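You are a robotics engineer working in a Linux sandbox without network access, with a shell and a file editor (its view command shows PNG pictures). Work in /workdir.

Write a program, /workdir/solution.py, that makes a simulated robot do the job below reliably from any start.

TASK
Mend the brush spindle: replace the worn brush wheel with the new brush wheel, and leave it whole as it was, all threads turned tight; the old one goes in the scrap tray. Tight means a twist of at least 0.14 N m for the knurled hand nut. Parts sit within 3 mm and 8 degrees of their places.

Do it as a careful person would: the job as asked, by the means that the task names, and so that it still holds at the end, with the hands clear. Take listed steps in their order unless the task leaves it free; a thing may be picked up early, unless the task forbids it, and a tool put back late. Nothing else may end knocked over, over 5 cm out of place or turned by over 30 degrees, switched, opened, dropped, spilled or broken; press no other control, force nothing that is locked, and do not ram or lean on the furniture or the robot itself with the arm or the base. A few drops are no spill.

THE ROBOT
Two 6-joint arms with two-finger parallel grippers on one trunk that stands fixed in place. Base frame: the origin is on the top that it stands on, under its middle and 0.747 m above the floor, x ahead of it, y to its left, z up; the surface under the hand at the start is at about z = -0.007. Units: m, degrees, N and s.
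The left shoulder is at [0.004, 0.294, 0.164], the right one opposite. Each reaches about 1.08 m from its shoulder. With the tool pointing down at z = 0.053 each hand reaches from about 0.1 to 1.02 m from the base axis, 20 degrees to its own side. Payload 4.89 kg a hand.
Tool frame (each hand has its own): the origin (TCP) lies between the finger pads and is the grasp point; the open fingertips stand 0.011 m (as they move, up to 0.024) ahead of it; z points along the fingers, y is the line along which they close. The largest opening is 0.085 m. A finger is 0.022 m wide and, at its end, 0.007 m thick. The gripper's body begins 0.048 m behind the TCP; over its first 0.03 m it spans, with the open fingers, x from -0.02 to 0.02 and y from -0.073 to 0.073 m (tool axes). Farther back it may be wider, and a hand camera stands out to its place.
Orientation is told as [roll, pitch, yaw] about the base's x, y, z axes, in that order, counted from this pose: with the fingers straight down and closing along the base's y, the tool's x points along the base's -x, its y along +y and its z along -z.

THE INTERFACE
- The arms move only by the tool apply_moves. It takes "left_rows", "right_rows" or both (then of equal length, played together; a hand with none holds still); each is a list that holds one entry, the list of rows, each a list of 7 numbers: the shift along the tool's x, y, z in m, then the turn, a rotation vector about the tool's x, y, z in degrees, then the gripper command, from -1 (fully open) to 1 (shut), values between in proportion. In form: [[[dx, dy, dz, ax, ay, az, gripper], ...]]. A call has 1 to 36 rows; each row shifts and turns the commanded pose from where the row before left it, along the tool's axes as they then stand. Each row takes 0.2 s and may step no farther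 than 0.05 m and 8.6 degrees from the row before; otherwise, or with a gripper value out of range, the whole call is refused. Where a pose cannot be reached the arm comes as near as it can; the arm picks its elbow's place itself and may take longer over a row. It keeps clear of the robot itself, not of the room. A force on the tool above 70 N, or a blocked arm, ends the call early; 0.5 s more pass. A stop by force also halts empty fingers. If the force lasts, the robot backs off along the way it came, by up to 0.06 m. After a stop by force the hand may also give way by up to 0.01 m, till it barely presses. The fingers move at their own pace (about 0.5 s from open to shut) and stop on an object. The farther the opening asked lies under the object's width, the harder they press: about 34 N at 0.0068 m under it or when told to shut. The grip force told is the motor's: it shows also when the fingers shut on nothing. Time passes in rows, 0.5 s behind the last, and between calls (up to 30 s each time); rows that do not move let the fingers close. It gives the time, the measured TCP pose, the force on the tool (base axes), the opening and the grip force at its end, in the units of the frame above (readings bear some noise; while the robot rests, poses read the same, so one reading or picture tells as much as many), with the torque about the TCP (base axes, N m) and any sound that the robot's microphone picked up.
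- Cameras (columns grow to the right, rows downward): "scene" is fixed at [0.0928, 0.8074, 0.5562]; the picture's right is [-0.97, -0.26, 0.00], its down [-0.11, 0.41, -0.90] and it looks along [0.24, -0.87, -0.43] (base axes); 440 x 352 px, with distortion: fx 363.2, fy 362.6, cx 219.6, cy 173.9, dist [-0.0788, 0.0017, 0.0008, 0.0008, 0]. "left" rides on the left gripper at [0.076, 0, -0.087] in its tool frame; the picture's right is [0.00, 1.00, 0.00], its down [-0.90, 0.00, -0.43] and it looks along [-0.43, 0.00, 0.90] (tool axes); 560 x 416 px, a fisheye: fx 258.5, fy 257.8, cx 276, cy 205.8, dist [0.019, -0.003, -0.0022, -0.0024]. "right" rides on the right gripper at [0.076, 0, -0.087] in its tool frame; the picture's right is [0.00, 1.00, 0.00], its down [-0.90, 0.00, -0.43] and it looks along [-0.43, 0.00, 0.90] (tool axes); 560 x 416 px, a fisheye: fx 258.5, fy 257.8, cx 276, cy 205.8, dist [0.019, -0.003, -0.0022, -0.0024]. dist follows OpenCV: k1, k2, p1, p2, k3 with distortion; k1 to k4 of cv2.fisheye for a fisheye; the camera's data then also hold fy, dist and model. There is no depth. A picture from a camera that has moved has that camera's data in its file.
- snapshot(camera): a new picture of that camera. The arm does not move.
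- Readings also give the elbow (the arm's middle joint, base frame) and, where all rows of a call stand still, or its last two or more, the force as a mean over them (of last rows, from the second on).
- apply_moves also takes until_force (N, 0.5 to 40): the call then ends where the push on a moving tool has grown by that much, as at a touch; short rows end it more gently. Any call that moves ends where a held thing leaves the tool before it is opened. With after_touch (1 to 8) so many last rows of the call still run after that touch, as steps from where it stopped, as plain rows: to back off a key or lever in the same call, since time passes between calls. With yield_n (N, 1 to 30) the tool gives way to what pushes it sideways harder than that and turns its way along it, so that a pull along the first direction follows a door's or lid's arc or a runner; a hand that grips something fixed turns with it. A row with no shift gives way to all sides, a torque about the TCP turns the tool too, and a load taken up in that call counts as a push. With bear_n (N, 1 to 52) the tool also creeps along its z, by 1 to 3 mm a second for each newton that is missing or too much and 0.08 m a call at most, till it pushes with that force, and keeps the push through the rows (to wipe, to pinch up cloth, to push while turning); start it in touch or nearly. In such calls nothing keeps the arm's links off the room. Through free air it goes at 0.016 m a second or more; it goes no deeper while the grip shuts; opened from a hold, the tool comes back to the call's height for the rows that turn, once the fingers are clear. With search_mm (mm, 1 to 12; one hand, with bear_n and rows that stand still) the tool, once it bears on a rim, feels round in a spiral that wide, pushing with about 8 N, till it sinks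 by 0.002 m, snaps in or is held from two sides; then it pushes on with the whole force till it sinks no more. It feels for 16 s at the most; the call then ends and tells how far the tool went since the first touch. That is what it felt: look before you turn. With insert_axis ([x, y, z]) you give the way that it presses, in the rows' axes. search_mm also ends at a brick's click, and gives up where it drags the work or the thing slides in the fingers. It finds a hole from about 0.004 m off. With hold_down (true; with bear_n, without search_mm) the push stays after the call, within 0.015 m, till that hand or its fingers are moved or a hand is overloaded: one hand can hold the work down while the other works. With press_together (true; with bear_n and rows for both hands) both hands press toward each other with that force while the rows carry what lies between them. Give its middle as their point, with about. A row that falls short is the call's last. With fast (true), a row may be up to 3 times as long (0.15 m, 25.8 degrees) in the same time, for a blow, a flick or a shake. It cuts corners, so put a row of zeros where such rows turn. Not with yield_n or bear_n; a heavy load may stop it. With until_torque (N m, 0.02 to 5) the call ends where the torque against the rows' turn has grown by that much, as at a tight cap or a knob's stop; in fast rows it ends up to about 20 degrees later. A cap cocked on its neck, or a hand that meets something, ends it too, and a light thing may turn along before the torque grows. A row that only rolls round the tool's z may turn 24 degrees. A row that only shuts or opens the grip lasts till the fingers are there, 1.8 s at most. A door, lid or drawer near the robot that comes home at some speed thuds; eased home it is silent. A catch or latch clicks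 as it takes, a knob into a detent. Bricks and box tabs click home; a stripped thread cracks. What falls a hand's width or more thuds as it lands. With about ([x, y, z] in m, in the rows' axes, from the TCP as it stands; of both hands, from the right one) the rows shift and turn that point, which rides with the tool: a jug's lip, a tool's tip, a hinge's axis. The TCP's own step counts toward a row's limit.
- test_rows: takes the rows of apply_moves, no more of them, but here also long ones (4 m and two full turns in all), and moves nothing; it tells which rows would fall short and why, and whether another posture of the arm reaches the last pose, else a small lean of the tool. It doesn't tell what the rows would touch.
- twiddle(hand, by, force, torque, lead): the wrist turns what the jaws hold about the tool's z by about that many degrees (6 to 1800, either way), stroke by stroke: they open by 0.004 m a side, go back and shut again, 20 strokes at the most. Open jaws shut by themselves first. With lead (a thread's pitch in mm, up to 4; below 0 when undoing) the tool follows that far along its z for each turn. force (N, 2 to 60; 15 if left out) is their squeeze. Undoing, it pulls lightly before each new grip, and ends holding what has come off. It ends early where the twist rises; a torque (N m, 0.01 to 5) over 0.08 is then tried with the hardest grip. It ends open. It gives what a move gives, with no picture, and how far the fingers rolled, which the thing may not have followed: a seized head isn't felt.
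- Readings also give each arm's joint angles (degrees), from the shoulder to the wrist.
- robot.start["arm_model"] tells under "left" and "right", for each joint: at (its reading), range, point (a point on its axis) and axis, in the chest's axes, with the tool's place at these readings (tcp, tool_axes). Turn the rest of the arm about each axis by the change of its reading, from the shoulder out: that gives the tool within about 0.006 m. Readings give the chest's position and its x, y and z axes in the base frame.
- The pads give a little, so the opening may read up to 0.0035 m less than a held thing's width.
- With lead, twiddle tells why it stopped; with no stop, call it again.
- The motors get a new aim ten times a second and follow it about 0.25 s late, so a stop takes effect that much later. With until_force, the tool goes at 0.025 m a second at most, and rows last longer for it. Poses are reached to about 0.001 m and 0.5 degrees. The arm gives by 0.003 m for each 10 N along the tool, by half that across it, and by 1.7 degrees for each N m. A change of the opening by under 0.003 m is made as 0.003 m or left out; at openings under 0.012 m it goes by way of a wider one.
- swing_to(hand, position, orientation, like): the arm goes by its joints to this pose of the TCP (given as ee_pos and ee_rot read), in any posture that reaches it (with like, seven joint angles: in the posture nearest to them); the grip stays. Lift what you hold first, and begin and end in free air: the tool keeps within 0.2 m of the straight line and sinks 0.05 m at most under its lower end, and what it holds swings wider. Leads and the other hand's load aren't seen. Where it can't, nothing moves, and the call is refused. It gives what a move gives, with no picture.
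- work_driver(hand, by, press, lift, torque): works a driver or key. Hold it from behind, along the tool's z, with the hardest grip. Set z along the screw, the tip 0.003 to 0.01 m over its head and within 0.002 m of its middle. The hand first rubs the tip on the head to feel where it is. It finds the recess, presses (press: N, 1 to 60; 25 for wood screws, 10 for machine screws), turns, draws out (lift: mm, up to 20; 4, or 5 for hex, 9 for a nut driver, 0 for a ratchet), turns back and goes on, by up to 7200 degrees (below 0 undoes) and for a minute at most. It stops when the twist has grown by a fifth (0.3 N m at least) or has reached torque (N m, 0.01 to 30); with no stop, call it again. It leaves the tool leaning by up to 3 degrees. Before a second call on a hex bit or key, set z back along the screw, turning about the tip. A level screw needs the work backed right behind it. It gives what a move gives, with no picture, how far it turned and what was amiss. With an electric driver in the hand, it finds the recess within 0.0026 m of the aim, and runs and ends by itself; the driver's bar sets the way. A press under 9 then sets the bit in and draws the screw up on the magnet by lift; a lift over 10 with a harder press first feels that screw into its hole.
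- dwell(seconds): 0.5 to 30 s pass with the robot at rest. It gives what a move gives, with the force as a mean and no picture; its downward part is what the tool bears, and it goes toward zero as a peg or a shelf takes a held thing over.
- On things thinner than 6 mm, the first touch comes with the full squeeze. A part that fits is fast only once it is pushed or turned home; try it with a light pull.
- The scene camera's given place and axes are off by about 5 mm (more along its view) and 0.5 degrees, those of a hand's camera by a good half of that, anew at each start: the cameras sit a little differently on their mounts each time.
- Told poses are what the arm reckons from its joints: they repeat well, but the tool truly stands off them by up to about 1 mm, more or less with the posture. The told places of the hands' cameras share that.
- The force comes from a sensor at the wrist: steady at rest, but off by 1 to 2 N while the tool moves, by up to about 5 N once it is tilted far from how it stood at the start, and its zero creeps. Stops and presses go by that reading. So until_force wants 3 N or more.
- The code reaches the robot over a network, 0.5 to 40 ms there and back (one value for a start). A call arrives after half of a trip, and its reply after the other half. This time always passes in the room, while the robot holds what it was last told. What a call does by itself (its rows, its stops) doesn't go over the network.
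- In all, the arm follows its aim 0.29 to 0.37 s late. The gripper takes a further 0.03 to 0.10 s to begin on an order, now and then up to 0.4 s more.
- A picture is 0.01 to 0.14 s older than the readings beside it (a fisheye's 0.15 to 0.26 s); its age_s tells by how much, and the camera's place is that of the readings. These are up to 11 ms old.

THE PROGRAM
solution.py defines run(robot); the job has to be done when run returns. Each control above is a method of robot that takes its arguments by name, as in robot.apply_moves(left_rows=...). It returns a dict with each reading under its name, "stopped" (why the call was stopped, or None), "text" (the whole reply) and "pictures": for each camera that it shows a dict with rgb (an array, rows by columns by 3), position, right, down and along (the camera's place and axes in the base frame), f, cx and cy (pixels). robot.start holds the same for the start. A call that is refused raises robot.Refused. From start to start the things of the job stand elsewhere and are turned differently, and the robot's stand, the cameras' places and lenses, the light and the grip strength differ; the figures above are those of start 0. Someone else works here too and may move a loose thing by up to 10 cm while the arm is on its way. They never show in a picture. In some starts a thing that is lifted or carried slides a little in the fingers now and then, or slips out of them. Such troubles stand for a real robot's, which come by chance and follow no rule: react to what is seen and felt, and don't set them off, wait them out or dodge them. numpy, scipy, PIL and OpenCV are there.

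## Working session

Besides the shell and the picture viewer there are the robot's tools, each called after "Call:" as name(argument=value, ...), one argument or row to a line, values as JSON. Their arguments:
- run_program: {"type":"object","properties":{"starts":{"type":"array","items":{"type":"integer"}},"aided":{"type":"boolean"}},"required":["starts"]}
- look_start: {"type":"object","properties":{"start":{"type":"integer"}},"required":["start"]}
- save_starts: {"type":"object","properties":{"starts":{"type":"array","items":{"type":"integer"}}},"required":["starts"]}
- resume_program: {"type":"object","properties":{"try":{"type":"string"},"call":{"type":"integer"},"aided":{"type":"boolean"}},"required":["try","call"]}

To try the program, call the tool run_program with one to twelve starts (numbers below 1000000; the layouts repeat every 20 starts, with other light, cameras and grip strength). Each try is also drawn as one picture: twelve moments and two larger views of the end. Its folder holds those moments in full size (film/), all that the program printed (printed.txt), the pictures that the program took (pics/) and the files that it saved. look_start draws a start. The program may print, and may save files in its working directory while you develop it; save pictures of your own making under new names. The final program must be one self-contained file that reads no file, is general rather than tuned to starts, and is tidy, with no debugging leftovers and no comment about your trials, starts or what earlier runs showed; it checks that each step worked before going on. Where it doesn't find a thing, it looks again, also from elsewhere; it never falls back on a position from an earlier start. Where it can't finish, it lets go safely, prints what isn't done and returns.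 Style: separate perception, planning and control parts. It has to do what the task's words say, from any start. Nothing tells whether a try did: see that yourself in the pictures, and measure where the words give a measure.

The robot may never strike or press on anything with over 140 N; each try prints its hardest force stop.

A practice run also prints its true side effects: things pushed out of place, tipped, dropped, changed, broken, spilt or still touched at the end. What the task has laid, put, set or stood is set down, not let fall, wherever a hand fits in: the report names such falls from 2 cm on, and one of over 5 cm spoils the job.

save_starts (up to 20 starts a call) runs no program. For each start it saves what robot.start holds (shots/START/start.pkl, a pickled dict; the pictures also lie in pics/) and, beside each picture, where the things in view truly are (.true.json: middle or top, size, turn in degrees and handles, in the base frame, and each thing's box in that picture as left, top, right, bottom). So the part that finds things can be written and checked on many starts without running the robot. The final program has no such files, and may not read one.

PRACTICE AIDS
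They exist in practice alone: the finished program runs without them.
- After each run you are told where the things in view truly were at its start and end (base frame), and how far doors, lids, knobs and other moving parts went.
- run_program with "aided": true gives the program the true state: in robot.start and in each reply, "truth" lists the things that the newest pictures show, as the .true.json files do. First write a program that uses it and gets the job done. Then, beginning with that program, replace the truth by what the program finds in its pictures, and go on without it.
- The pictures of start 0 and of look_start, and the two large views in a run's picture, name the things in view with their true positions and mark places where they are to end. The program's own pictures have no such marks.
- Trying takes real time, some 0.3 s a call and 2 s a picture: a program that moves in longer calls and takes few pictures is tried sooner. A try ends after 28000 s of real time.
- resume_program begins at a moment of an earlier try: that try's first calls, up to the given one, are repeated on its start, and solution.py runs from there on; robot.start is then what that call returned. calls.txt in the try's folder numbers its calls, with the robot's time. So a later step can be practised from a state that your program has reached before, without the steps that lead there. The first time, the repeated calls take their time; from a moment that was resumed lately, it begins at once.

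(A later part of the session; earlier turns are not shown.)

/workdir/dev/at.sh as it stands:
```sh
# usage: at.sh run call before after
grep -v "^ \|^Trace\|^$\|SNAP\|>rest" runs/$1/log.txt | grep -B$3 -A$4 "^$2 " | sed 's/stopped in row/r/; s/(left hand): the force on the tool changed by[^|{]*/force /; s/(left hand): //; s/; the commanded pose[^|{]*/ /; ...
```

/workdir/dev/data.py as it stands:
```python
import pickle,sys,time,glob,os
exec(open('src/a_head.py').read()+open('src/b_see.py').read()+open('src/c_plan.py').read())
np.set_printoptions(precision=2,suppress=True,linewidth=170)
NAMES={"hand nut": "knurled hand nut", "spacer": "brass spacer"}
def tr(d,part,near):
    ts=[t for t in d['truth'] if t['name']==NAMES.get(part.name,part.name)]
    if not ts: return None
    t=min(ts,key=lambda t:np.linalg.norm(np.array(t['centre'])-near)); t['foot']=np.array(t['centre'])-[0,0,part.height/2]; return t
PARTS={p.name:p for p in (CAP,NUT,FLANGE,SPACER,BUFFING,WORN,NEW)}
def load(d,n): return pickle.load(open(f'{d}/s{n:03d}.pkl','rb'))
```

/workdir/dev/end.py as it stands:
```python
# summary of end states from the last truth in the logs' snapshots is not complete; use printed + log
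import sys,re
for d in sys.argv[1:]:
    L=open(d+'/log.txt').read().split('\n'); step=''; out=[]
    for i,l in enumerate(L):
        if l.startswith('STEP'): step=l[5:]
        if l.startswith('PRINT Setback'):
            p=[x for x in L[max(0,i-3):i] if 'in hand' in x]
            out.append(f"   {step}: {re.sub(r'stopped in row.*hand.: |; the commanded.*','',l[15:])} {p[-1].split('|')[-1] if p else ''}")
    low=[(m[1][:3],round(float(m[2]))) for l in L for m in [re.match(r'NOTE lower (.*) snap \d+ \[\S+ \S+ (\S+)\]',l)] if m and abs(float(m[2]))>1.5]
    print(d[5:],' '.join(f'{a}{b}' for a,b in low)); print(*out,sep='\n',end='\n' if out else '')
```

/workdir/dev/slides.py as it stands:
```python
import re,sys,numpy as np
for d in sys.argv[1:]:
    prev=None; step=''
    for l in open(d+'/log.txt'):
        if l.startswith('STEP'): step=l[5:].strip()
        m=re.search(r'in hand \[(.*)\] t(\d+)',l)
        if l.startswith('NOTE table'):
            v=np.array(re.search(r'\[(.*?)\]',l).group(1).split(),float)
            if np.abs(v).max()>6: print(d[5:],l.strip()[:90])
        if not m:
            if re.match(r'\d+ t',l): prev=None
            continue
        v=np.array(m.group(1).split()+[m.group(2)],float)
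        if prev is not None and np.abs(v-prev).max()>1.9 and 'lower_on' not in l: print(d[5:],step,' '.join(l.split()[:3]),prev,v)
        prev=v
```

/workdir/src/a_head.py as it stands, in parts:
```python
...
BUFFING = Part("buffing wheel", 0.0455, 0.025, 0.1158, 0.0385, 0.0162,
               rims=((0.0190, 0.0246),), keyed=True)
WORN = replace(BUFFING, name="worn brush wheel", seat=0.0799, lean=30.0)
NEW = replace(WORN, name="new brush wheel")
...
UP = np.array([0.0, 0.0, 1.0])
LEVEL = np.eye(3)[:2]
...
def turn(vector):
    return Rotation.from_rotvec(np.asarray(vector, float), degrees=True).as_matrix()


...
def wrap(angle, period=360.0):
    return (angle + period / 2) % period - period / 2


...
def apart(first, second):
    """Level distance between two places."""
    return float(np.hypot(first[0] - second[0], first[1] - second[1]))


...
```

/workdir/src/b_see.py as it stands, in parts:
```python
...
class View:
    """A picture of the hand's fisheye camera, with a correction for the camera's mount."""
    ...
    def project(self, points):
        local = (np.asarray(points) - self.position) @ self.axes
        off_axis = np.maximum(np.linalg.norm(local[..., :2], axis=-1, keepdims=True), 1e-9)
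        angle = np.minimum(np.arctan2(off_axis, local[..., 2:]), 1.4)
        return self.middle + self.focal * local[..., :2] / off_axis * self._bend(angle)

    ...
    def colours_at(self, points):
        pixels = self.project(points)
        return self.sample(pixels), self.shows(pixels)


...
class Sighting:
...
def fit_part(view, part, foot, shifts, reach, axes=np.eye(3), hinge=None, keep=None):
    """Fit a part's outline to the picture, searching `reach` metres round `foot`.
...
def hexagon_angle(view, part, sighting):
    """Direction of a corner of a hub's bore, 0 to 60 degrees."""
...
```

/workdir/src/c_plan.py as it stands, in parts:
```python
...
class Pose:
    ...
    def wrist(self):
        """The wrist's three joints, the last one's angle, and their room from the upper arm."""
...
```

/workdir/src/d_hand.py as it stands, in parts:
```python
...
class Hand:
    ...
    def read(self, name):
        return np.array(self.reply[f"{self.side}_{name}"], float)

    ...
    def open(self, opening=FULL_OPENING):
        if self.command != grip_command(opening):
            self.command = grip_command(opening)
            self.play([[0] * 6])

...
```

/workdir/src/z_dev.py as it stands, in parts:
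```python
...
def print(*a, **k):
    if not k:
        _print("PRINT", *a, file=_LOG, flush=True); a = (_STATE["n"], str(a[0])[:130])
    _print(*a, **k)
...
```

Call:
run_program(
  starts=[20,21,23,24,26,27,28,30,31,32,33,34],
  aided=true,
)

```text
start 20: the program ran to its end; ended at 617 s after 408 calls; force stops 0; side effects: none; picture: runs/025_start20/film.png
truly, at the start (base frame, m): spindle stand middle [0.351, -0.022, 0.086], turned -117.0 degrees; black brush wheel middle [0.351, -0.022, 0.055], turned -117.0 degrees; new brush wheel middle [0.365, 0.243, 0.011], turned -32.0 degrees; buffing wheel middle [0.351, -0.022, 0.126], turned -117.0 degrees; clamp flange middle [0.351, -0.022, 0.143], turned -117.0 degrees; knurled hand nut middle [0.351, -0.022, 0.156], turned -117.0 degrees; end cap middle [0.351, -0.022, 0.174], turned -117.0 degrees; worn brush wheel middle [0.351, -0.022, 0.09], turned -117.0 degrees; scrap tray inside top [0.218, -0.216, 0.002], turned -108.0 degrees; leaflet middle [0.559, -0.055, 0.131], turned -105.0 degrees; bearing oil bottle cap middle [0.612, -0.609, 0.118], turned -100.0 degrees
truly, at the end (base frame, m): spindle stand middle [0.351, -0.022, 0.086], turned -117.0 degrees; black brush wheel middle [0.351, -0.022, 0.055], turned -117.0 degrees; new brush wheel middle [0.351, -0.022, 0.09], turned -62.0 degrees; buffing wheel middle [0.351, -0.023, 0.126], turned -120.0 degrees; clamp flange middle [0.352, -0.022, 0.143], turned -172.0 degrees; knurled hand nut middle [0.351, -0.022, 0.156], turned -55.0 degrees; end cap middle [0.351, -0.022, 0.174], turned -131.0 degrees; worn brush wheel middle [0.224, -0.205, 0.015], turned -117.0 degrees; scrap tray inside top [0.218, -0.216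, 0.002], turned -108.0 degrees; leaflet middle [0.559, -0.055, 0.131], turned -105.0 degrees; scrap tray middle [0.218, -0.216, 0.009], turned -108.0 degrees
308 Setback: the hand nut slid in the fingers
408 The spindle is mended and the worn wheel lies in the scrap tray.
408 robot 617.2 s, real 730 s, calls 408

start 21: the program ran to its end; ended at 655 s after 452 calls; force stops 0; side effects: none; picture: runs/025_start21/film.png
truly, at the start (base frame, m): spindle stand middle [0.43, 0.059, 0.087], turned -142.0 degrees; black brush wheel middle [0.43, 0.059, 0.056], turned -142.0 degrees; new brush wheel middle [0.227, 0.304, 0.012], turned -107.0 degrees; buffing wheel middle [0.43, 0.059, 0.128], turned -142.0 degrees; clamp flange middle [0.43, 0.059, 0.145], turned -142.0 degrees; knurled hand nut middle [0.43, 0.059, 0.157], turned -142.0 degrees; end cap middle [0.43, 0.059, 0.175], turned -142.0 degrees; worn brush wheel middle [0.43, 0.059, 0.092], turned -142.0 degrees; scrap tray inside top [0.469, -0.144, 0.004], turned -67.0 degrees; leaflet middle [0.65, 0.148, 0.132], turned -74.0 degrees; scrap tray middle [0.469, -0.144, 0.011], turned -67.0 degrees; bearing oil bottle cap middle [0.785, -0.361, 0.119], turned -80.0 degrees
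truly, at the end (base frame, m): spindle stand middle [0.43, 0.059, 0.087], turned -142.0 degrees; black brush wheel middle [0.43, 0.059, 0.056], turned -142.0 degrees; new brush wheel middle [0.43, 0.059, 0.092], turned -81.0 degrees; buffing wheel middle [0.43, 0.059, 0.128], turned 159.0 degrees; clamp flange middle [0.43, 0.059, 0.145], turned -85.0 degrees; knurled hand nut middle [0.43, 0.059, 0.157], turned 49.0 degrees; end cap middle [0.43, 0.059, 0.175], turned -143.0 degrees; worn brush wheel middle [0.471, -0.146, 0.016], turned -171.0 degrees; scrap tray inside top [0.469, -0.144, 0.004], turned -67.0 degrees; leaflet middle [0.65, 0.148, 0.132], turned -74.0 degrees; scrap tray middle [0.469, -0.144, 0.011], turned -67.0 degrees
33 Setback: stopped in row 1 (left hand): the held thing left the tool; the commanded pose is now the measured one
67 Setback: stopped in row 1 (left hand): the held thing left the tool; the commanded pose is now the measured one
452 The spindle is mended and the worn wheel lies in the scrap tray.
452 robot 655.3 s, real 778 s, calls 452

start 23: the program ran to its end; ended at 686 s after 455 calls; force stops 0; side effects: none; picture: runs/025_start23/film.png
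truly, at the start (base frame, m): spindle stand middle [0.254, 0.073, 0.082], turned -109.0 degrees; black brush wheel middle [0.254, 0.073, 0.05], turned -109.0 degrees; new brush wheel middle [0.386, 0.28, 0.006], turned -131.0 degrees; buffing wheel middle [0.254, 0.073, 0.122], turned -109.0 degrees; clamp flange middle [0.254, 0.073, 0.139], turned -109.0 degrees; knurled hand nut middle [0.254, 0.073, 0.152], turned -109.0 degrees; end cap middle [0.254, 0.073, 0.17], turned -109.0 degrees; worn brush wheel middle [0.254, 0.073, 0.086], turned -109.0 degrees; scrap tray inside top [0.153, -0.15, -0.002], turned -80.0 degrees; leaflet middle [0.616, 0.117, 0.127], turned -98.0 degrees; bearing oil bottle cap middle [0.616, -0.458, 0.113], turned -94.0 degrees; bearing oil bottle middle [0.616, -0.458, 0.057], turned -94.0 degrees
truly, at the end (base frame, m): spindle stand middle [0.253, 0.073, 0.082], turned -109.0 degrees; black brush wheel middle [0.253, 0.072, 0.05], turned -108.0 degrees; new brush wheel middle [0.253, 0.073, 0.086], turned -112.0 degrees; buffing wheel middle [0.254, 0.073, 0.122], turned -110.0 degrees; clamp flange middle [0.254, 0.072, 0.139], turned -105.0 degrees; knurled hand nut middle [0.253, 0.073, 0.152], turned 121.0 degrees; end cap middle [0.253, 0.073, 0.17], turned -111.0 degrees; worn brush wheel middle [0.155, -0.137, 0.01], turned -106.0 degrees; scrap tray inside top [0.153, -0.149, -0.002], turned -80.0 degrees; scrap tray middle [0.153, -0.149, 0.005], turned -80.0 degrees; leaflet middle [0.616, 0.117, 0.127], turned -98.0 degrees
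192 Setback: stopped in row 22 (left hand): the held thing left the tool; the commanded pose is now the measured one
236 Setback: stopped in row 8 (left hand): the held thing left the tool; the commanded pose is now the measured one
455 The spindle is mended and the worn wheel lies in the scrap tray.
455 robot 686.0 s, real 826 s, calls 455

start 24: the program ran to its end; ended at 573 s after 378 calls; force stops 0; side effects: none; picture: runs/025_start24/film.png
truly, at the start (base frame, m): spindle stand middle [0.254, 0.011, 0.086], turned -92.0 degrees; black brush wheel middle [0.254, 0.011, 0.055], turned -92.0 degrees; new brush wheel middle [0.291, 0.171, 0.011], turned -135.0 degrees; buffing wheel middle [0.254, 0.011, 0.126], turned -92.0 degrees; clamp flange middle [0.254, 0.011, 0.143], turned -92.0 degrees; knurled hand nut middle [0.254, 0.011, 0.156], turned -92.0 degrees; end cap middle [0.254, 0.011, 0.174], turned -92.0 degrees; worn brush wheel middle [0.254, 0.011, 0.09], turned -92.0 degrees; scrap tray inside top [0.235, -0.205, 0.002], turned -135.0 degrees; leaflet middle [0.596, 0.004, 0.131], turned -89.0 degrees
truly, at the end (base frame, m): spindle stand middle [0.254, 0.011, 0.086], turned -93.0 degrees; black brush wheel middle [0.254, 0.011, 0.055], turned -93.0 degrees; new brush wheel middle [0.255, 0.012, 0.09], turned -147.0 degrees; buffing wheel middle [0.254, 0.011, 0.126], turned -85.0 degrees; clamp flange middle [0.254, 0.011, 0.143], turned -77.0 degrees; knurled hand nut middle [0.254, 0.011, 0.156], turned -106.0 degrees; end cap middle [0.254, 0.011, 0.174], turned 71.0 degrees; worn brush wheel middle [0.236, -0.204, 0.015], turned -93.0 degrees; scrap tray inside top [0.235, -0.205, 0.002], turned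 -135.0 degrees; scrap tray middle [0.235, -0.205, 0.009], turned -135.0 degrees; leaflet middle [0.596, 0.004, 0.131], turned -89.0 degrees
378 The spindle is mended and the worn wheel lies in the scrap tray.
378 robot 573.0 s, real 726 s, calls 378

start 26: the program ran to its end; ended at 582 s after 394 calls; force stops 0; side effects: none; picture: runs/025_start26/film.png
truly, at the start (base frame, m): spindle stand middle [0.295, 0.135, 0.082], turned -112.0 degrees; black brush wheel middle [0.295, 0.135, 0.05], turned -112.0 degrees; new brush wheel middle [0.328, 0.328, 0.006], turned -162.0 degrees; buffing wheel middle [0.295, 0.135, 0.122], turned -112.0 degrees; clamp flange middle [0.295, 0.135, 0.139], turned -112.0 degrees; knurled hand nut middle [0.295, 0.135, 0.152], turned -112.0 degrees; end cap middle [0.295, 0.135, 0.17], turned -112.0 degrees; worn brush wheel middle [0.295, 0.135, 0.086], turned -112.0 degrees; scrap tray inside top [0.13, -0.092, -0.002], turned -155.0 degrees; leaflet middle [0.519, 0.03, 0.127], turned -133.0 degrees
truly, at the end (base frame, m): spindle stand middle [0.295, 0.135, 0.082], turned -112.0 degrees; black brush wheel middle [0.295, 0.135, 0.05], turned -112.0 degrees; new brush wheel middle [0.295, 0.135, 0.086], turned -174.0 degrees; buffing wheel middle [0.295, 0.135, 0.122], turned -113.0 degrees; clamp flange middle [0.295, 0.135, 0.139], turned -111.0 degrees; knurled hand nut middle [0.295, 0.135, 0.152], turned 4.0 degrees; end cap middle [0.295, 0.135, 0.17], turned -113.0 degrees; worn brush wheel middle [0.133, -0.088, 0.01], turned -111.0 degrees; scrap tray inside top [0.13, -0.092, -0.002], turned -155.0 degrees; leaflet middle [0.519, 0.03, 0.127], turned -133.0 degrees; scrap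 tray middle [0.13, -0.092, 0.005], turned -155.0 degrees
394 The spindle is mended and the worn wheel lies in the scrap tray.
394 robot 582.4 s, real 716 s, calls 394

start 27: the program ran to its end; ended at 650 s after 434 calls; force stops 0; side effects: none; picture: runs/025_start27/film.png
truly, at the start (base frame, m): spindle stand middle [0.32, -0.024, 0.078], turned -33.0 degrees; black brush wheel middle [0.32, -0.024, 0.047], turned -33.0 degrees; new brush wheel middle [0.333, 0.199, 0.003], turned 66.0 degrees; buffing wheel middle [0.32, -0.024, 0.119], turned -33.0 degrees; clamp flange middle [0.32, -0.024, 0.136], turned -33.0 degrees; knurled hand nut middle [0.32, -0.024, 0.148], turned -33.0 degrees; end cap middle [0.32, -0.024, 0.166], turned -33.0 degrees; worn brush wheel middle [0.32, -0.024, 0.083], turned -33.0 degrees; scrap tray inside top [0.364, -0.239, -0.006], turned -112.0 degrees; bearing oil bottle cap middle [0.71, -0.491, 0.11], turned -90.0 degrees; leaflet middle [0.575, 0.013, 0.123], turned -89.0 degrees; bearing oil bottle middle [0.71, -0.491, 0.053], turned -90.0 degrees; spindle grease tin lid middle [0.66, -0.581, 0.013], turned -75.0 degrees; spindle grease tin middle [0.66, -0.581, 0.004], turned -75.0 degrees; scrap tray middle [0.364, -0.239, 0.001], turned -112.0 degrees
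truly, at the end (base frame, m): spindle stand middle [0.32, -0.024, 0.078], turned -33.0 degrees; black brush wheel middle [0.32, -0.023, 0.047], turned -33.0 degrees; brass spacer middle [0.32, -0.023, 0.065], turned -33.0 degrees; new brush wheel middle [0.333, 0.199, 0.003], turned 66.0 degrees; brass spacer middle [0.411, 0.12, -0.004], turned -33.0 degrees; buffing wheel middle [0.43, 0.301, 0.003], turned -33.0 degrees; clamp flange middle [0.15, 0.1, -0.005], turned -168.0 degrees; knurled hand nut middle [0.23, -0.16, -0.003], turned 26.0 degrees; end cap middle [0.23, 0.101, -0.002], turned -76.0 degrees; worn brush wheel middle [0.363, -0.238, 0.007], turned -121.0 degrees; scrap tray inside top [0.364, -0.239, -0.006], turned -112.0 degrees; leaflet middle [0.575, 0.013, 0.123], turned -89.0 degrees; scrap tray middle [0.364, -0.239, 0.001], turned -112.0 degrees
202 Setback: the arm fell short of its goal
236 Setback: the arm fell short of its goal
269 Setback: the arm fell short of its goal
301 Setback: the arm fell short of its goal
333 Setback: the arm fell short of its goal
365 Setback: the arm fell short of its goal
398 Setback: the arm fell short of its goal
431 Setback: the arm fell short of its goal
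434 Not done: lay the worn brush wheel in the scrap tray; fit the new brush wheel; fit the spacer and the buffing wheel; fit the clamp
434 robot 650.2 s, real 601 s, calls 434

start 28: the program ran to its end; ended at 739 s after 490 calls; force stops 0; side effects: none; picture: runs/025_start28/film.png
truly, at the start (base frame, m): spindle stand middle [0.349, 0.12, 0.085], turned -98.0 degrees; black brush wheel middle [0.349, 0.12, 0.053], turned -98.0 degrees; new brush wheel middle [0.309, 0.282, 0.01], turned -148.0 degrees; buffing wheel middle [0.349, 0.12, 0.125], turned -98.0 degrees; clamp flange middle [0.349, 0.12, 0.142], turned -98.0 degrees; knurled hand nut middle [0.349, 0.12, 0.155], turned -98.0 degrees; end cap middle [0.349, 0.12, 0.173], turned -98.0 degrees; worn brush wheel middle [0.349, 0.12, 0.089], turned -98.0 degrees; scrap tray inside top [0.338, -0.115, 0.001], turned -85.0 degrees; leaflet middle [0.599, 0.256, 0.13], turned -74.0 degrees; spares box lid middle [0.611, 0.665, 0.064], turned -80.0 degrees
truly, at the end (base frame, m): spindle stand middle [0.349, 0.12, 0.085], turned -97.0 degrees; black brush wheel middle [0.349, 0.12, 0.053], turned -97.0 degrees; new brush wheel middle [0.349, 0.12, 0.089], turned -161.0 degrees; buffing wheel middle [0.349, 0.12, 0.125], turned -101.0 degrees; clamp flange middle [0.35, 0.12, 0.142], turned -98.0 degrees; knurled hand nut middle [0.349, 0.12, 0.155], turned 61.0 degrees; end cap middle [0.349, 0.12, 0.173], turned -77.0 degrees; worn brush wheel middle [0.338, -0.118, 0.014], turned -99.0 degrees; scrap tray inside top [0.338, -0.115, 0.001], turned -85.0 degrees; leaflet middle [0.599, 0.256, 0.13], turned -74.0 degrees; scrap tray middle [0.338, -0.115, 0.008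], turned -85.0 degrees
191 Setback: the worn brush wheel slipped in the fingers
250 Setback: stopped in row 6 (left hand): the held thing left the tool; the commanded pose is now the measured one
275 Setback: the new brush wheel did not go down the shaft
304 Setback: stopped in row 16 (left hand): the held thing left the tool; the commanded pose is now the measured one
490 The spindle is mended and the worn wheel lies in the scrap tray.
490 robot 739.4 s, real 865 s, calls 490

start 30: the program ran to its end; ended at 577 s after 379 calls; force stops 0; side effects: none; picture: runs/025_start30/film.png
truly, at the start (base frame, m): spindle stand middle [0.452, 0.096, 0.084], turned -88.0 degrees; black brush wheel middle [0.452, 0.096, 0.052], turned -88.0 degrees; new brush wheel middle [0.253, 0.027, 0.008], turned 96.0 degrees; buffing wheel middle [0.452, 0.096, 0.124], turned -88.0 degrees; clamp flange middle [0.452, 0.096, 0.141], turned -88.0 degrees; knurled hand nut middle [0.452, 0.096, 0.154], turned -88.0 degrees; end cap middle [0.452, 0.096, 0.172], turned -88.0 degrees; worn brush wheel middle [0.452, 0.096, 0.088], turned -88.0 degrees; scrap tray inside top [0.443, -0.1, 0.0], turned -101.0 degrees; leaflet middle [0.716, 0.114, 0.129], turned -91.0 degrees; scrap tray middle [0.443, -0.1, 0.007], turned -101.0 degrees
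truly, at the end (base frame, m): spindle stand middle [0.452, 0.096, 0.084], turned -88.0 degrees; black brush wheel middle [0.452, 0.096, 0.052], turned -88.0 degrees; new brush wheel middle [0.452, 0.097, 0.088], turned 96.0 degrees; buffing wheel middle [0.452, 0.096, 0.124], turned -87.0 degrees; clamp flange middle [0.452, 0.097, 0.141], turned -88.0 degrees; knurled hand nut middle [0.452, 0.096, 0.154], turned 156.0 degrees; end cap middle [0.452, 0.096, 0.172], turned 155.0 degrees; worn brush wheel middle [0.442, -0.095, 0.012], turned -88.0 degrees; scrap tray inside top [0.443, -0.1, 0.0], turned -101.0 degrees; leaflet middle [0.716, 0.114, 0.129], turned -91.0 degrees; scrap tray middle [0.443, -0.1, 0.007], turned -101.0 degrees
379 The spindle is mended and the worn wheel lies in the scrap tray.
379 robot 577.2 s, real 729 s, calls 379

start 31: the program ran to its end; ended at 573 s after 380 calls; force stops 0; side effects: none; picture: runs/025_start31/film.png
truly, at the start (base frame, m): spindle stand middle [0.232, 0.207, 0.08], turned -73.0 degrees; black brush wheel middle [0.232, 0.207, 0.049], turned -73.0 degrees; new brush wheel middle [0.449, 0.143, 0.005], turned -115.0 degrees; buffing wheel middle [0.232, 0.207, 0.12], turned -73.0 degrees; clamp flange middle [0.232, 0.207, 0.137], turned -73.0 degrees; knurled hand nut middle [0.232, 0.207, 0.15], turned -73.0 degrees; end cap middle [0.232, 0.207, 0.168], turned -73.0 degrees; worn brush wheel middle [0.232, 0.207, 0.084], turned -73.0 degrees; scrap tray inside top [0.187, -0.012, -0.004], turned -128.0 degrees; spares box lid middle [0.707, 0.628, 0.059], turned -92.0 degrees; leaflet middle [0.645, 0.017, 0.125], turned -99.0 degrees
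truly, at the end (base frame, m): spindle stand middle [0.232, 0.207, 0.08], turned -73.0 degrees; black brush wheel middle [0.232, 0.207, 0.049], turned -73.0 degrees; new brush wheel middle [0.232, 0.207, 0.084], turned -134.0 degrees; buffing wheel middle [0.232, 0.207, 0.12], turned -77.0 degrees; clamp flange middle [0.232, 0.208, 0.137], turned -58.0 degrees; knurled hand nut middle [0.232, 0.207, 0.15], turned -179.0 degrees; end cap middle [0.232, 0.207, 0.168], turned 166.0 degrees; worn brush wheel middle [0.189, -0.011, 0.009], turned -73.0 degrees; scrap tray inside top [0.187, -0.012, -0.004], turned -128.0 degrees; scrap tray middle [0.187, -0.012, 0.003], turned -128.0 degrees
380 The spindle is mended and the worn wheel lies in the scrap tray.
380 robot 572.7 s, real 731 s, calls 380

start 32: the program ran to its end; ended at 567 s after 380 calls; force stops 0; side effects: none; picture: runs/025_start32/film.png
truly, at the start (base frame, m): spindle stand middle [0.449, 0.137, 0.081], turned -83.0 degrees; black brush wheel middle [0.449, 0.137, 0.049], turned -83.0 degrees; new brush wheel middle [0.271, 0.149, 0.005], turned -28.0 degrees; buffing wheel middle [0.449, 0.137, 0.121], turned -83.0 degrees; clamp flange middle [0.449, 0.137, 0.138], turned -83.0 degrees; knurled hand nut middle [0.449, 0.137, 0.151], turned -83.0 degrees; end cap middle [0.449, 0.137, 0.169], turned -83.0 degrees; worn brush wheel middle [0.449, 0.137, 0.085], turned -83.0 degrees; scrap tray inside top [0.261, -0.018, -0.003], turned -105.0 degrees
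truly, at the end (base frame, m): spindle stand middle [0.449, 0.137, 0.081], turned -84.0 degrees; black brush wheel middle [0.449, 0.137, 0.049], turned -83.0 degrees; new brush wheel middle [0.449, 0.137, 0.085], turned 39.0 degrees; buffing wheel middle [0.449, 0.137, 0.121], turned -81.0 degrees; clamp flange middle [0.449, 0.137, 0.138], turned -99.0 degrees; knurled hand nut middle [0.449, 0.137, 0.151], turned -103.0 degrees; end cap middle [0.449, 0.137, 0.169], turned -98.0 degrees; worn brush wheel middle [0.264, -0.015, 0.009], turned -88.0 degrees; scrap tray inside top [0.261, -0.018, -0.003], turned -105.0 degrees; leaflet middle [0.64, 0.083, 0.126], turned -99.0 degrees; scrap tray middle [0.261, -0.018, 0.004], turned -105.0 degrees
380 The spindle is mended and the worn wheel lies in the scrap tray.
380 robot 567.3 s, real 699 s, calls 380

start 33: the program ran to its end; ended at 596 s after 410 calls; force stops 0; side effects: none; picture: runs/025_start33/film.png
truly, at the start (base frame, m): spindle stand middle [0.407, 0.209, 0.086], turned -57.0 degrees; black brush wheel middle [0.407, 0.209, 0.054], turned -57.0 degrees; new brush wheel middle [0.366, 0.372, 0.011], turned 82.0 degrees; buffing wheel middle [0.407, 0.209, 0.126], turned -57.0 degrees; clamp flange middle [0.407, 0.209, 0.143], turned -57.0 degrees; knurled hand nut middle [0.407, 0.209, 0.156], turned -57.0 degrees; end cap middle [0.407, 0.209, 0.174], turned -57.0 degrees; worn brush wheel middle [0.407, 0.209, 0.09], turned -57.0 degrees; scrap tray inside top [0.315, -0.089, 0.002], turned -114.0 degrees; scrap tray middle [0.315, -0.089, 0.009], turned -114.0 degrees; leaflet middle [0.664, 0.19, 0.131], turned -92.0 degrees; spares box lid middle [0.678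, 0.673, 0.065], turned -86.0 degrees
truly, at the end (base frame, m): spindle stand middle [0.407, 0.209, 0.086], turned -57.0 degrees; black brush wheel middle [0.407, 0.209, 0.054], turned -57.0 degrees; new brush wheel middle [0.407, 0.209, 0.09], turned 121.0 degrees; buffing wheel middle [0.406, 0.209, 0.126], turned -57.0 degrees; clamp flange middle [0.407, 0.209, 0.143], turned 105.0 degrees; knurled hand nut middle [0.407, 0.209, 0.156], turned 168.0 degrees; end cap middle [0.407, 0.209, 0.174], turned -58.0 degrees; worn brush wheel middle [0.315, -0.096, 0.015], turned -57.0 degrees; scrap tray inside top [0.315, -0.089, 0.002], turned -114.0 degrees; leaflet middle [0.664, 0.19, 0.131], turned -92.0 degrees; scrap tray middle [0.315, -0.089, 0.009], turned -114.0 degrees
288 Setback: the clamp flange slid in the fingers
410 The spindle is mended and the worn wheel lies in the scrap tray.
410 robot 596.1 s, real 709 s, calls 410

start 34: the program ran to its end; ended at 616 s after 392 calls; force stops 0; side effects: none; picture: runs/025_start34/film.png
truly, at the start (base frame, m): spindle stand middle [0.368, 0.116, 0.084], turned -110.0 degrees; black brush wheel middle [0.368, 0.116, 0.053], turned -110.0 degrees; new brush wheel middle [0.357, 0.322, 0.009], turned 152.0 degrees; buffing wheel middle [0.368, 0.116, 0.125], turned -110.0 degrees; clamp flange middle [0.368, 0.116, 0.142], turned -110.0 degrees; knurled hand nut middle [0.368, 0.116, 0.154], turned -110.0 degrees; end cap middle [0.368, 0.116, 0.172], turned -110.0 degrees; worn brush wheel middle [0.368, 0.116, 0.089], turned -110.0 degrees; scrap tray inside top [0.277, -0.105, 0.001], turned -89.0 degrees; leaflet middle [0.68, 0.091, 0.129], turned -105.0 degrees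; spares box lid middle [0.781, 0.585, 0.063], turned -94.0 degrees
truly, at the end (base frame, m): spindle stand middle [0.368, 0.116, 0.084], turned -110.0 degrees; black brush wheel middle [0.368, 0.116, 0.053], turned -110.0 degrees; new brush wheel middle [0.368, 0.116, 0.089], turned 125.0 degrees; buffing wheel middle [0.368, 0.116, 0.125], turned -112.0 degrees; clamp flange middle [0.369, 0.116, 0.142], turned -49.0 degrees; knurled hand nut middle [0.368, 0.116, 0.154], turned -94.0 degrees; end cap middle [0.368, 0.116, 0.172], turned -111.0 degrees; worn brush wheel middle [0.278, -0.1, 0.013], turned -109.0 degrees; scrap tray inside top [0.277, -0.105, 0.001], turned -89.0 degrees; leaflet middle [0.68, 0.091, 0.129], turned -105.0 degrees; scrap tray middle [0.277, -0.105, 0.008], turned -89.0 degrees
161 Setback: the spacer slipped in the fingers
392 The spindle is mended and the worn wheel lies in the scrap tray.
392 robot 616.3 s, real 768 s, calls 392
```

```bash
cd /workdir && python3 dev/end.py runs/025* | cut -c1-170 | uniq; python3 dev/slides.py runs/025* | cut -c1-170; sh dev/at.sh 025_start21 33 3 1; sh dev/at.sh 025_start27 202 3 2
```

```text
025_start20 
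   screw the hand nut tight: the hand nut slid in the fingers  in hand [-0.6 -0.9 3.9] t0
025_start21 
   find the spindle, the tray and the new wheel: the held thing left the tool 
025_start23 new8 buf28 end4
   lay the worn brush wheel in the scrap tray: the held thing left the tool  in hand [9.5 12.9 -194.4] t0
   lay the worn brush wheel in the scrap tray: the held thing left the tool  in hand [8.5 2.1 -68.8] t0
025_start24 buf5
025_start26 new4
025_start27 
   lay the worn brush wheel in the scrap tray: the arm fell short of its goal 
025_start28 new60 new59 buf26 buf26 buf16 han14 han14
   lay the worn brush wheel in the scrap tray: the worn brush wheel slipped in the fingers  in hand [-0.5 -0.1 -41.2] t0
   fit the new brush wheel: the held thing left the tool  in hand [-3.2 2.0 -57.7] t0
   fit the new brush wheel: the new brush wheel did not go down the shaft  in hand [-1.1 -0.2 -0.9] t3
   fit the new brush wheel: the held thing left the tool  in hand [-0.4 -0.2 -182.0] t0
025_start30 
025_start31 buf28
025_start32 buf7
025_start33 
   fit the clamp flange: the clamp flange slid in the fingers  in hand [-1.0 -0.2 -5.8] t1
025_start34 
   take off the spacer: the spacer slipped in the fingers  in hand [0.3 0.5 -83.6] t0
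025_start20 take off the hand nut 66 t81.2 fetch>unscrew>regrip_nut>roll [0.8 0.8 0.2 0. ] [-0.3 -1.1  0.6  0. ]
025_start20 screw the hand nut tight 306 t463.0 thread_on>bring_over_pin>travel>move [ 1.  -0.1 -0.4  0. ] [-0.6 -1.   3.9  0. ]
025_start20 screw the hand nut tight 309 t464.9 attempt>recover>lift_off>feel [-0.6 -0.9  3.9  0. ] [-3.3 -0.9  3.9  0. ]
025_start20 screw the hand nut tight 370 t576.9 attempt>fit_nut>roll [-0.3 -1.1  0.3  0. ] [ 0.1  1.1 -0.2  0. ]
025_start21 NOTE table clamp flange snap 61 [59.2 -36.1 0.0] sup 0.75 vs truth [0.5 0.2 0.2] tilt 0 ya
025_start23 lay the worn brush wheel in the scrap tray 192 t288.1 scrap>touch_down>travel>move [-1.9  0.3 -0.4  0. ] [   9.5   12.9 -194.4    0. ]
025_start23 screw the hand nut tight 413 t635.8 attempt>fit_nut>roll [ 1.4  0.4 -1.1  0. ] [-1.3 -0.  -0.4  0. ]
025_start26 NOTE table buffing wheel snap 39 [77.6 -11.0 0.0] sup 0.92 vs truth [-0.2 -0.4 0.2] tilt 0
025_start28 take off the hand nut 103 t161.1 park>touch_down>travel>move [ 0.5 -0.   0.4  0. ] [0.7 0.2 4.2 0. ]
025_start28 fit the new brush wheel 250 t369.4 thread_on>bring_over_pin>travel>move [-0.2 -0.3  0.2  0. ] [ -3.2   2.  -57.7   0. ]
025_start28 fit the new brush wheel 274 t404.0 fit>thread_on>slide_down>feel [-0.5 -0.4 -0.9  1. ] [-1.1 -0.2 -0.2  3. ]
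025_start28 fit the new brush wheel 304 t447.4 thread_on>bring_over_pin>travel>move [-0.8 -0.2  0.2  0. ] [  -0.4   -0.2 -182.     0. ]
025_start28 fit the spacer and the buffing wheel 371 t552.6 fit>thread_on>slide_down>feel [ 0.2 -0.  -0.3  0. ] [ 0.2  0.1 -0.   3. ]
025_start28 fit the spacer and the buffing wheel 376 t561.7 fit>thread_on>slide_down>feel [-0.7 -0.2 -0.4  3. ] [-0.2 -0.3  0.4  0. ]
025_start32 fit the spacer and the buffing wheel 272 t410.9 fit>thread_on>slide_down>feel [-0.2 -0.1 -0.5  0. ] [-0.1 -1.  -0.2  2. ]
025_start32 fit the spacer and the buffing wheel 273 t412.9 fit>thread_on>slide_down>feel [-0.1 -1.  -0.2  2. ] [-0.1 -0.6  0.   0. ]
025_start33 fit the clamp flange 286 t418.1 thread_on>bring_over_pin>travel>move [-1.1 -0.3  0.4  0. ] [-0.8 -0.4 -5.9  1. ]
025_start33 fit the clamp flange 289 t419.9 attempt>recover>lift_off>feel [-1.  -0.2 -5.8  1. ] [ 3.8 -0.  -5.4  1. ]
26 t30.9 survey>measure_cap [433.5 58.9 205.9] [-0.1 0.2 90.2] F [0.3 0.1 0.0] Tz -0.01 op 0.0853 0.0 
29 t34.9 survey>measure_cap [433.6 58.6 205.4] [0.1 0.0 0.1] F [0.0 -0.1 -0.1] Tz 0.0 op 0.0853 0.0 
32 t37.9 measure_cap>open [433.6 58.6 206.8] [0.1 0.0 0.0] F [-0.3 0.2 2.0] Tz 0.0 op 0.0 24.8 
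33 t38.7 measure_cap>move [429.2 58.9 212.8] [0.1 0.0 0.0] F [0.3 0.1 -0.5] Tz -0.01 op 0.0 27.6 STOP r 1 the held thing left the tool 
PRINT Setback: r 1 the held thing left the tool 
198 t311.8 let_go>move [365.0 -242.6 85.6] [-0.3 29.9 -74.9] F [1.8 1.8 0.8] Tz 0.14 op 0.0562 0.1 
199 t313.0 let_go>open [364.9 -242.6 85.6] [0.1 30.0 -74.7] F [1.9 2.0 0.8] Tz 0.18 op 0.0851 0.0 
NOTE table worn brush wheel snap 26 [0.7 0.4 0.5] sup 1.00 vs truth [-0.6 -0.3 -0.1] tilt 0 yaw -107.0
202 t316.0 travel>move [364.1 -241.2 235.9] [0.2 29.5 -74.7] F [1.9 1.8 0.9] Tz 0.16 op 0.0851 0.1 
PRINT Setback: the arm fell short of its goal
203 t319.1 travel>move [320.6 -23.1 207.4] [0.1 0.2 -0.2] F [0.0 -0.5 -0.3] Tz -0.01 op 0.0851 0.0 
```

```bash
cd /workdir && sh dev/at.sh 025_start28 274 6 3; sh dev/at.sh 025_start28 371 4 10; grep "NOTE spindle" runs/025_start28/log.txt | cut -c1-120; python3 - <<'E'
exec(open('dev/data.py').read())
print(Pose(np.array([.3641,-.2412,.2359]),-74.7,29.5).wrist()[2],Pose(np.array([.2685,-.2592,.3451]),14.9,0).wrist()[2])
E
```

```text
266 t387.0 shut_on>open [312.8 285.5 38.6] [-0.1 29.9 -0.2] F [0.8 0.5 0.8] Tz 0.02 op 0.0385 41.8 
NOTE hold new brush wheel snap 42 [-0.4 0.0 0.0] sup 0.98 vs truth [0.7 -0.5 -0.2] tilt 0 yaw -151.0
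269 TEST every row is in reach
270 t395.5 travel>move [356.6 119.1 238.4] [-0.1 29.8 -10.8] F [1.2 1.2 -0.2] Tz 0.11 op 0.0385 41.5 | in hand [0.3 -0.1 -0.6] t1
NOTE hold new brush wheel snap 43 [0.3 -0.1 0.0] sup 1.00 vs truth [1.0 0.2 0.6] tilt 1 yaw -164.0
273 t397.4 bring_over_pin>move [356.1 119.3 232.7] [-0.1 29.8 -10.8] F [1.2 1.3 -0.1] Tz 0.08 op 0.0385 41.7 | in hand [-0.5 -0.4 -0.9] t1
274 t404.0 slide_down>feel [355.7 119.0 178.0] [-0.1 29.8 -10.6] F [0.8 0.6 0.4] Tz 0.13 op 0.0385 40.9 STOP r 30 force | in hand [-1.1 -0.2 -0.2] t3
NOTE lower new brush wheel snap 43 [0.2 0.1 59.5] sup 0.00 vs truth [0.9 0.0 0.2] tilt 3 yaw -164.0
275 t405.3 slide_down>feel [355.8 118.9 177.7] [0.0 30.0 -10.5] F [0.5 0.8 0.6] Tz 0.14 op 0.0385 41.6 STOP r 4 force | in hand [-1.1 -0.2 -0.9] t3
NOTE lower new brush wheel snap 43 [0.4 -0.0 59.2] sup 0.00 vs truth [1.1 -0.0 0.9] tilt 3 yaw -164.0
366 t542.6 travel>move [388.4 73.8 235.1] [0.0 -0.1 -4.5] F [0.5 -0.1 -0.4] Tz -0.01 op 0.0381 42.0 | in hand [-0.5 0.1 0.0] t0
367 t544.5 travel>move [350.9 119.9 234.5] [0.2 0.1 -6.0] F [0.2 -0.6 -0.5] Tz -0.01 op 0.0381 41.9 | in hand [0.1 -0.1 -0.4] t0
NOTE hold buffing wheel snap 60 [-0.0 0.0 0.0] sup 0.90 vs truth [-0.1 0.0 0.5] tilt 0 yaw -104.0
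370 t546.4 bring_over_pin>move [350.9 119.8 229.4] [0.2 0.1 -5.9] F [0.2 -0.5 -0.3] Tz 0.01 op 0.0381 41.8 | in hand [0.2 -0.0 -0.3] t0
371 t552.6 slide_down>feel [350.9 119.7 178.1] [0.2 0.1 -5.9] F [-0.2 -0.2 0.7] Tz 0.07 op 0.0381 41.5 STOP r 28 force | in hand [0.2 0.1 -0.0] t3
NOTE lower buffing wheel snap 60 [0.0 -0.0 26.4] sup 0.00 vs truth [-0.3 -0.0 0.0] tilt 3 yaw -105.0
372 t553.9 slide_down>feel [351.0 119.7 177.8] [0.2 0.0 -5.6] F [0.2 -0.3 1.3] Tz 0.18 op 0.0381 41.9 STOP r 5 force | in hand [-0.0 0.1 0.3] t4
NOTE lower buffing wheel snap 60 [0.3 -0.2 26.1] sup 0.00 vs truth [-0.0 -0.2 -0.3] tilt 4 yaw -105.0
373 t554.8 thread_on>feel [351.0 119.7 177.9] [0.2 0.0 -5.7] F [1.8 -1.5 -11.1] Tz 0.18 op 0.0381 42.4 | in hand [-0.0 0.1 0.2] t4
374 t555.9 thread_on>feel [351.2 119.8 185.8] [-0.3 0.1 2.9] F [-0.2 -0.4 -0.8] Tz -0.02 op 0.0381 41.2 | in hand [-0.1 0.5 0.3] t4
375 t558.8 slide_down>feel [350.6 120.1 167.5] [0.2 -0.2 2.9] F [-0.2 -0.5 -0.6] Tz 0.04 op 0.0377 41.8 STOP r 12 force | in hand [-0.7 -0.2 -0.4] t3
NOTE lower buffing wheel snap 60 [0.4 -0.2 15.8] sup 0.00 vs truth [1.1 -0.3 0.4] tilt 3 yaw -100.0
376 t561.7 slide_down>feel [350.1 120.2 151.7] [0.2 -0.2 2.9] F [-0.1 -0.4 1.3] Tz 0.03 op 0.0377 41.8 STOP r 11 force | in hand [-0.2 -0.3 0.4] t0
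NOTE lower buffing wheel snap 60 [-0.5 0.2 -0.0] sup 0.00 vs truth [0.2 0.2 -0.4] tilt 0 yaw -101.0
377 t562.8 let_go>open [350.1 120.2 151.6] [0.2 -0.1 2.9] F [-0.2 -0.4 0.4] Tz 0.03 op 0.0555 0.0 
NOTE spindle end cap snap 10 [0.0 0.2 0.0] sup 0.96 vs truth [0.8 0.2 0.0] tilt 0 yaw -98.0
NOTE spindle hand nut snap 12 [0.1 -0.1 0.0] sup 0.97 vs truth [0.9 -0.1 -0.2] tilt 0 yaw -98.0
NOTE spindle clamp flange snap 14 [0.0 -0.0 0.0] sup 0.68 vs truth [0.8 -0.0 0.6] tilt 0 yaw -98.0
NOTE spindle buffing wheel snap 16 [0.1 -0.4 0.0] sup 0.82 vs truth [0.9 -0.4 0.6] tilt 0 yaw -98.0
NOTE spindle spacer snap 19 [0.4 -0.0 0.0] sup 0.71 vs truth [1.2 -0.0 -0.3] tilt 0 yaw -98.0
NOTE spindle worn brush wheel snap 24 [-0.2 -0.1 0.0] sup 0.88 vs truth [0.5 -0.1 -0.3] tilt 0 yaw -98.0
NOTE spindle worn brush wheel snap 26 [-0.3 0.0 0.0] sup 0.87 vs truth [0.4 -0.0 -0.3] tilt 0 yaw -98.0
NOTE spindle worn brush wheel snap 30 [-0.5 -0.2 0.0] sup 0.84 vs truth [0.2 -0.2 -0.3] tilt 0 yaw -98.0
NOTE spindle lower spacer snap 39 [-0.2 -0.2 0.0] sup 0.65 vs truth [-79.4 -140.2 68.8] tilt 0 yaw -102.0
NOTE spindle lower spacer snap 45 [-0.3 0.1 0.0] sup 0.68 vs truth [-79.6 -139.9 68.8] tilt 0 yaw -102.0
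NOTE spindle lower spacer snap 49 [-0.6 -0.0 0.0] sup 0.69 vs truth [-79.9 -140.1 68.8] tilt 0 yaw -102.0
-0.01662366136751392 0.06764404075905639
```

```bash
cd /workdir && cat > dev/t10.py <<'E'
exec(open('dev/data.py').read())
from collections import defaultdict
X=[]
for d in sorted(sum((glob.glob(g) for g in sys.argv[1:]),[])):
    for f in sorted(glob.glob(d+'/s*.pkl'))[10:]:
        p=pickle.load(open(f,'rb')); S=p['spindle']
        if S is None: continue
        who=p['who'].split('>')[-2]
        for part in (BUFFING,WORN,NEW):
            t=tr(p,part,p['ee_pos'])
            if not t or t['tilt']>1 or apart(t['foot'],p['ee_pos'])>0.012: continue
            on=apart(t['foot'],S)<0.01; h=t['foot'][2]-S[2]; gap=p['ee_pos'][2]-t['foot'][2]
            if who=='grip' and not .05<gap<.072 or who=='see_hold' and gap>.045 or who not in('grip','see_hold','sight_loose'): continue
            c=t['foot']
            if h<.17: c[2]=S[2]+(part.seat if on else 0.004 if h>.002 else 0)
            v=View(p,p['mount']); H=turn(p['ee_rot'][2]*UP)
            x=fit_part(v,part,c,LEVEL,.003,keep=(lambda o:np.abs(o@H[:,1])<0.0154) if who=='see_hold' else None)
            u=v.project(x.foot+.025*UP).astype(int)
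            X.append((part.name,who+('_sp' if on else '_tab'),f,x.foot,t['yaw']))
pickle.dump(X,open('dev/hex.pkl','wb'))
E
python3 dev/t10.py 'runs/023*' 'runs/025*'; cat > dev/t11.py <<'E'
exec(open('dev/data.py').read())
from collections import defaultdict
X=pickle.load(open('dev/hex.pkl','rb'))
def views():
    for name,ctx,f,foot,yaw in X:
        p=pickle.load(open(f,'rb')); yield name,ctx,f,View(p,p['mount']),Sighting(foot,np.eye(3),1),yaw
def report(*fns):
    R=defaultdict(list); W=[]
    for name,ctx,f,v,s,yaw in views():
        e=[wrap(fn(v,PARTS[name],s)-yaw-30,60) for fn in fns]; R[name,ctx].append(e)
        u=v.project(s.foot+.025*UP).astype(int); W.append((abs(e[-1]),np.asarray(v.picture['rgb'])[u[1]-30:u[1]+30,u[0]-30:u[0]+30,::-1].copy()))
    for k,r in sorted(R.items()):
        r=np.array(r); print(f'{k[0][:7]:8s}{k[1]:16s}{len(r):3d}',' | '.join(f'{c.mean():5.1f}±{c.std():.1f} max {abs(c).max():4.1f}' for c in r.T))
    W.sort(key=lambda w:-w[0]); ims=[cv2.resize(w[1],None,fx=3.5,fy=3.5,interpolation=cv2.INTER_CUBIC) for w in W[:10]]
    cv2.imwrite('v/m.png',np.vstack([np.hstack(ims[:5]),np.hstack(ims[5:])]))
if len(sys.argv)==1: report(hexagon_angle)
E
python3 dev/t11.py
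```

```text
buffing grip_sp          16   0.1±3.4 max  6.7
buffing grip_tab         15  -0.1±1.6 max  3.4
buffing see_hold_sp      15   0.4±2.4 max  5.1
buffing see_hold_tab     15   1.1±2.3 max  3.9
buffing sight_loose_tab  32  -0.5±1.9 max  5.4
new bru grip_tab         14  -0.3±1.1 max  1.8
new bru see_hold_sp      16   0.0±1.9 max  5.0
new bru see_hold_tab     19  -0.3±1.7 max  3.4
new bru sight_loose_tab  20  -0.4±1.4 max  4.8
worn br grip_sp          14   0.5±2.7 max  4.9
worn br grip_tab          8  -0.1±1.0 max  2.2
worn br sight_loose_tab  32   0.2±1.1 max  2.2
```

View /workdir/v/m.png

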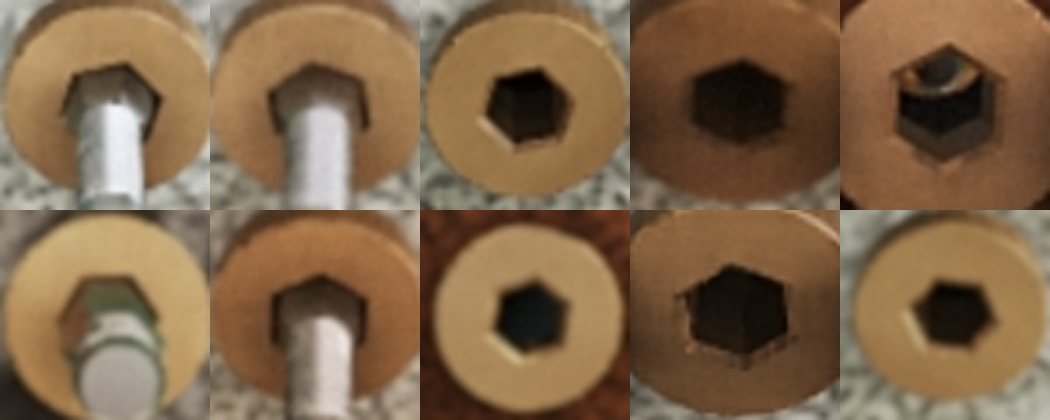

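```bash
cd /workdir && cat > dev/t12.py <<'E'
import sys; sys.argv.append('x'); exec(open('dev/t11.py').read())
def sharp(view,part,s,angles,half=0.003,lo=0.0068,hi=0.0096):
    outward=np.stack([np.cos(np.radians(angles)),np.sin(np.radians(angles)),0*angles],-1); along=np.cross(UP,outward)
    r=np.arange(lo,hi,0.0002)[:,None,None,None]; t=np.linspace(-half,half,15)[None,:,None,None]
    c=view.colours_at(s.foot+part.height*UP+r*outward+t*along)[0]
    g=np.diff(c,axis=0)
    return (g.mean(1)**2).sum((0,-1))
A=np.arange(0,360,.5)
def m1(v,p,s):
    return np.argmax(sharp(v,p,s,A).reshape(6,-1).sum(0))*.5+30
def m2(v,p,s):
    return np.argmax(np.sqrt(sharp(v,p,s,A,.0038)).reshape(6,-1).sum(0))*.5+30
def tensor(view,part,s,a,half=0.0026,lo=.007,hi=.0096,mode=0):
    for _ in range(2):
        ang=np.radians(a+30+np.arange(6)*60); outward=np.stack([np.cos(ang),np.sin(ang),0*ang],-1); along=np.cross(UP,outward)
        r=np.arange(lo,hi,0.0002)[:,None,None,None]; t=np.arange(-half,half+1e-6,.0002)[None,:,None,None]
        c=view.colours_at(s.foot+part.height*UP+r*outward+t*along)[0]
        gr,gt=np.gradient(c,axis=(0,1)); z=((gr+1j*gt)**2).sum((0,1,3)); tot=(gr**2+gt**2).sum((0,1,3))
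        d=np.degrees(np.angle(z))/2; coh=abs(z)/tot
        if mode==0: a+=np.median(d)
        else:
            w=1/(1.01-coh)**2*(abs(d)<15)+1e-6; a+=(w*d).sum()/w.sum()
    return a
report(hexagon_angle,m1,m2,lambda v,p,s:tensor(v,p,s,hexagon_angle(v,p,s)),lambda v,p,s:tensor(v,p,s,hexagon_angle(v,p,s),mode=1))
E
python3 dev/t12.py
```

```text
buffing grip_sp          16   0.1±3.4 max  6.7 |  -2.0±4.1 max 10.5 |  -0.6±2.4 max  4.5 |  -0.6±1.4 max  3.5 |  -0.4±1.4 max  3.2
buffing grip_tab         15  -0.1±1.6 max  3.4 |  -1.0±1.2 max  3.5 |  -0.1±1.0 max  2.0 |  -0.4±0.9 max  1.6 |  -0.1±0.9 max  1.8
buffing see_hold_sp      15   0.4±2.4 max  5.1 |  -1.0±2.1 max  5.5 |  -0.8±2.2 max  4.0 |  -0.4±1.9 max  4.0 |  -0.2±2.0 max  4.5
buffing see_hold_tab     15   1.1±2.3 max  3.9 |  -0.2±1.5 max  3.5 |  -0.1±1.6 max  3.0 |   0.1±3.0 max  8.5 |   0.3±1.7 max  3.8
buffing sight_loose_tab  32  -0.5±1.9 max  5.4 |  -0.3±1.9 max  5.5 |  -0.2±1.2 max  2.5 |  -0.1±1.0 max  2.0 |   0.0±0.9 max  2.0
new bru grip_tab         14  -0.3±1.1 max  1.8 |   0.0±1.6 max  3.0 |   0.1±0.8 max  1.5 |   0.1±1.0 max  2.1 |   0.2±1.1 max  2.4
new bru see_hold_sp      16   0.0±1.9 max  5.0 |   0.2±3.1 max  6.5 |   0.0±1.0 max  2.0 |   0.0±1.8 max  4.3 |   0.3±2.3 max  6.1
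new bru see_hold_tab     19  -0.3±1.7 max  3.4 |  -0.9±2.6 max  5.0 |  -0.3±1.5 max  3.0 |  -0.1±1.7 max  3.4 |   0.3±1.6 max  3.7
new bru sight_loose_tab  20  -0.4±1.4 max  4.8 |  -1.0±1.1 max  3.5 |  -0.4±1.0 max  2.5 |  -0.3±1.0 max  2.2 |  -0.2±0.8 max  1.8
worn br grip_sp          14   0.5±2.7 max  4.9 |   0.2±3.7 max 10.0 |  -0.4±5.9 max 13.0 |  -0.6±2.2 max  5.5 |  -0.9±1.4 max  3.2
worn br grip_tab          8  -0.1±1.0 max  2.2 |  -0.4±1.9 max  3.5 |   0.0±0.7 max  1.0 |  -0.5±0.9 max  2.1 |  -0.4±0.6 max  1.0
worn br sight_loose_tab  32   0.2±1.1 max  2.2 |  -0.1±1.5 max  3.5 |   0.1±1.3 max  2.5 |   0.0±1.1 max  2.3 |   0.0±0.9 max  2.5
```

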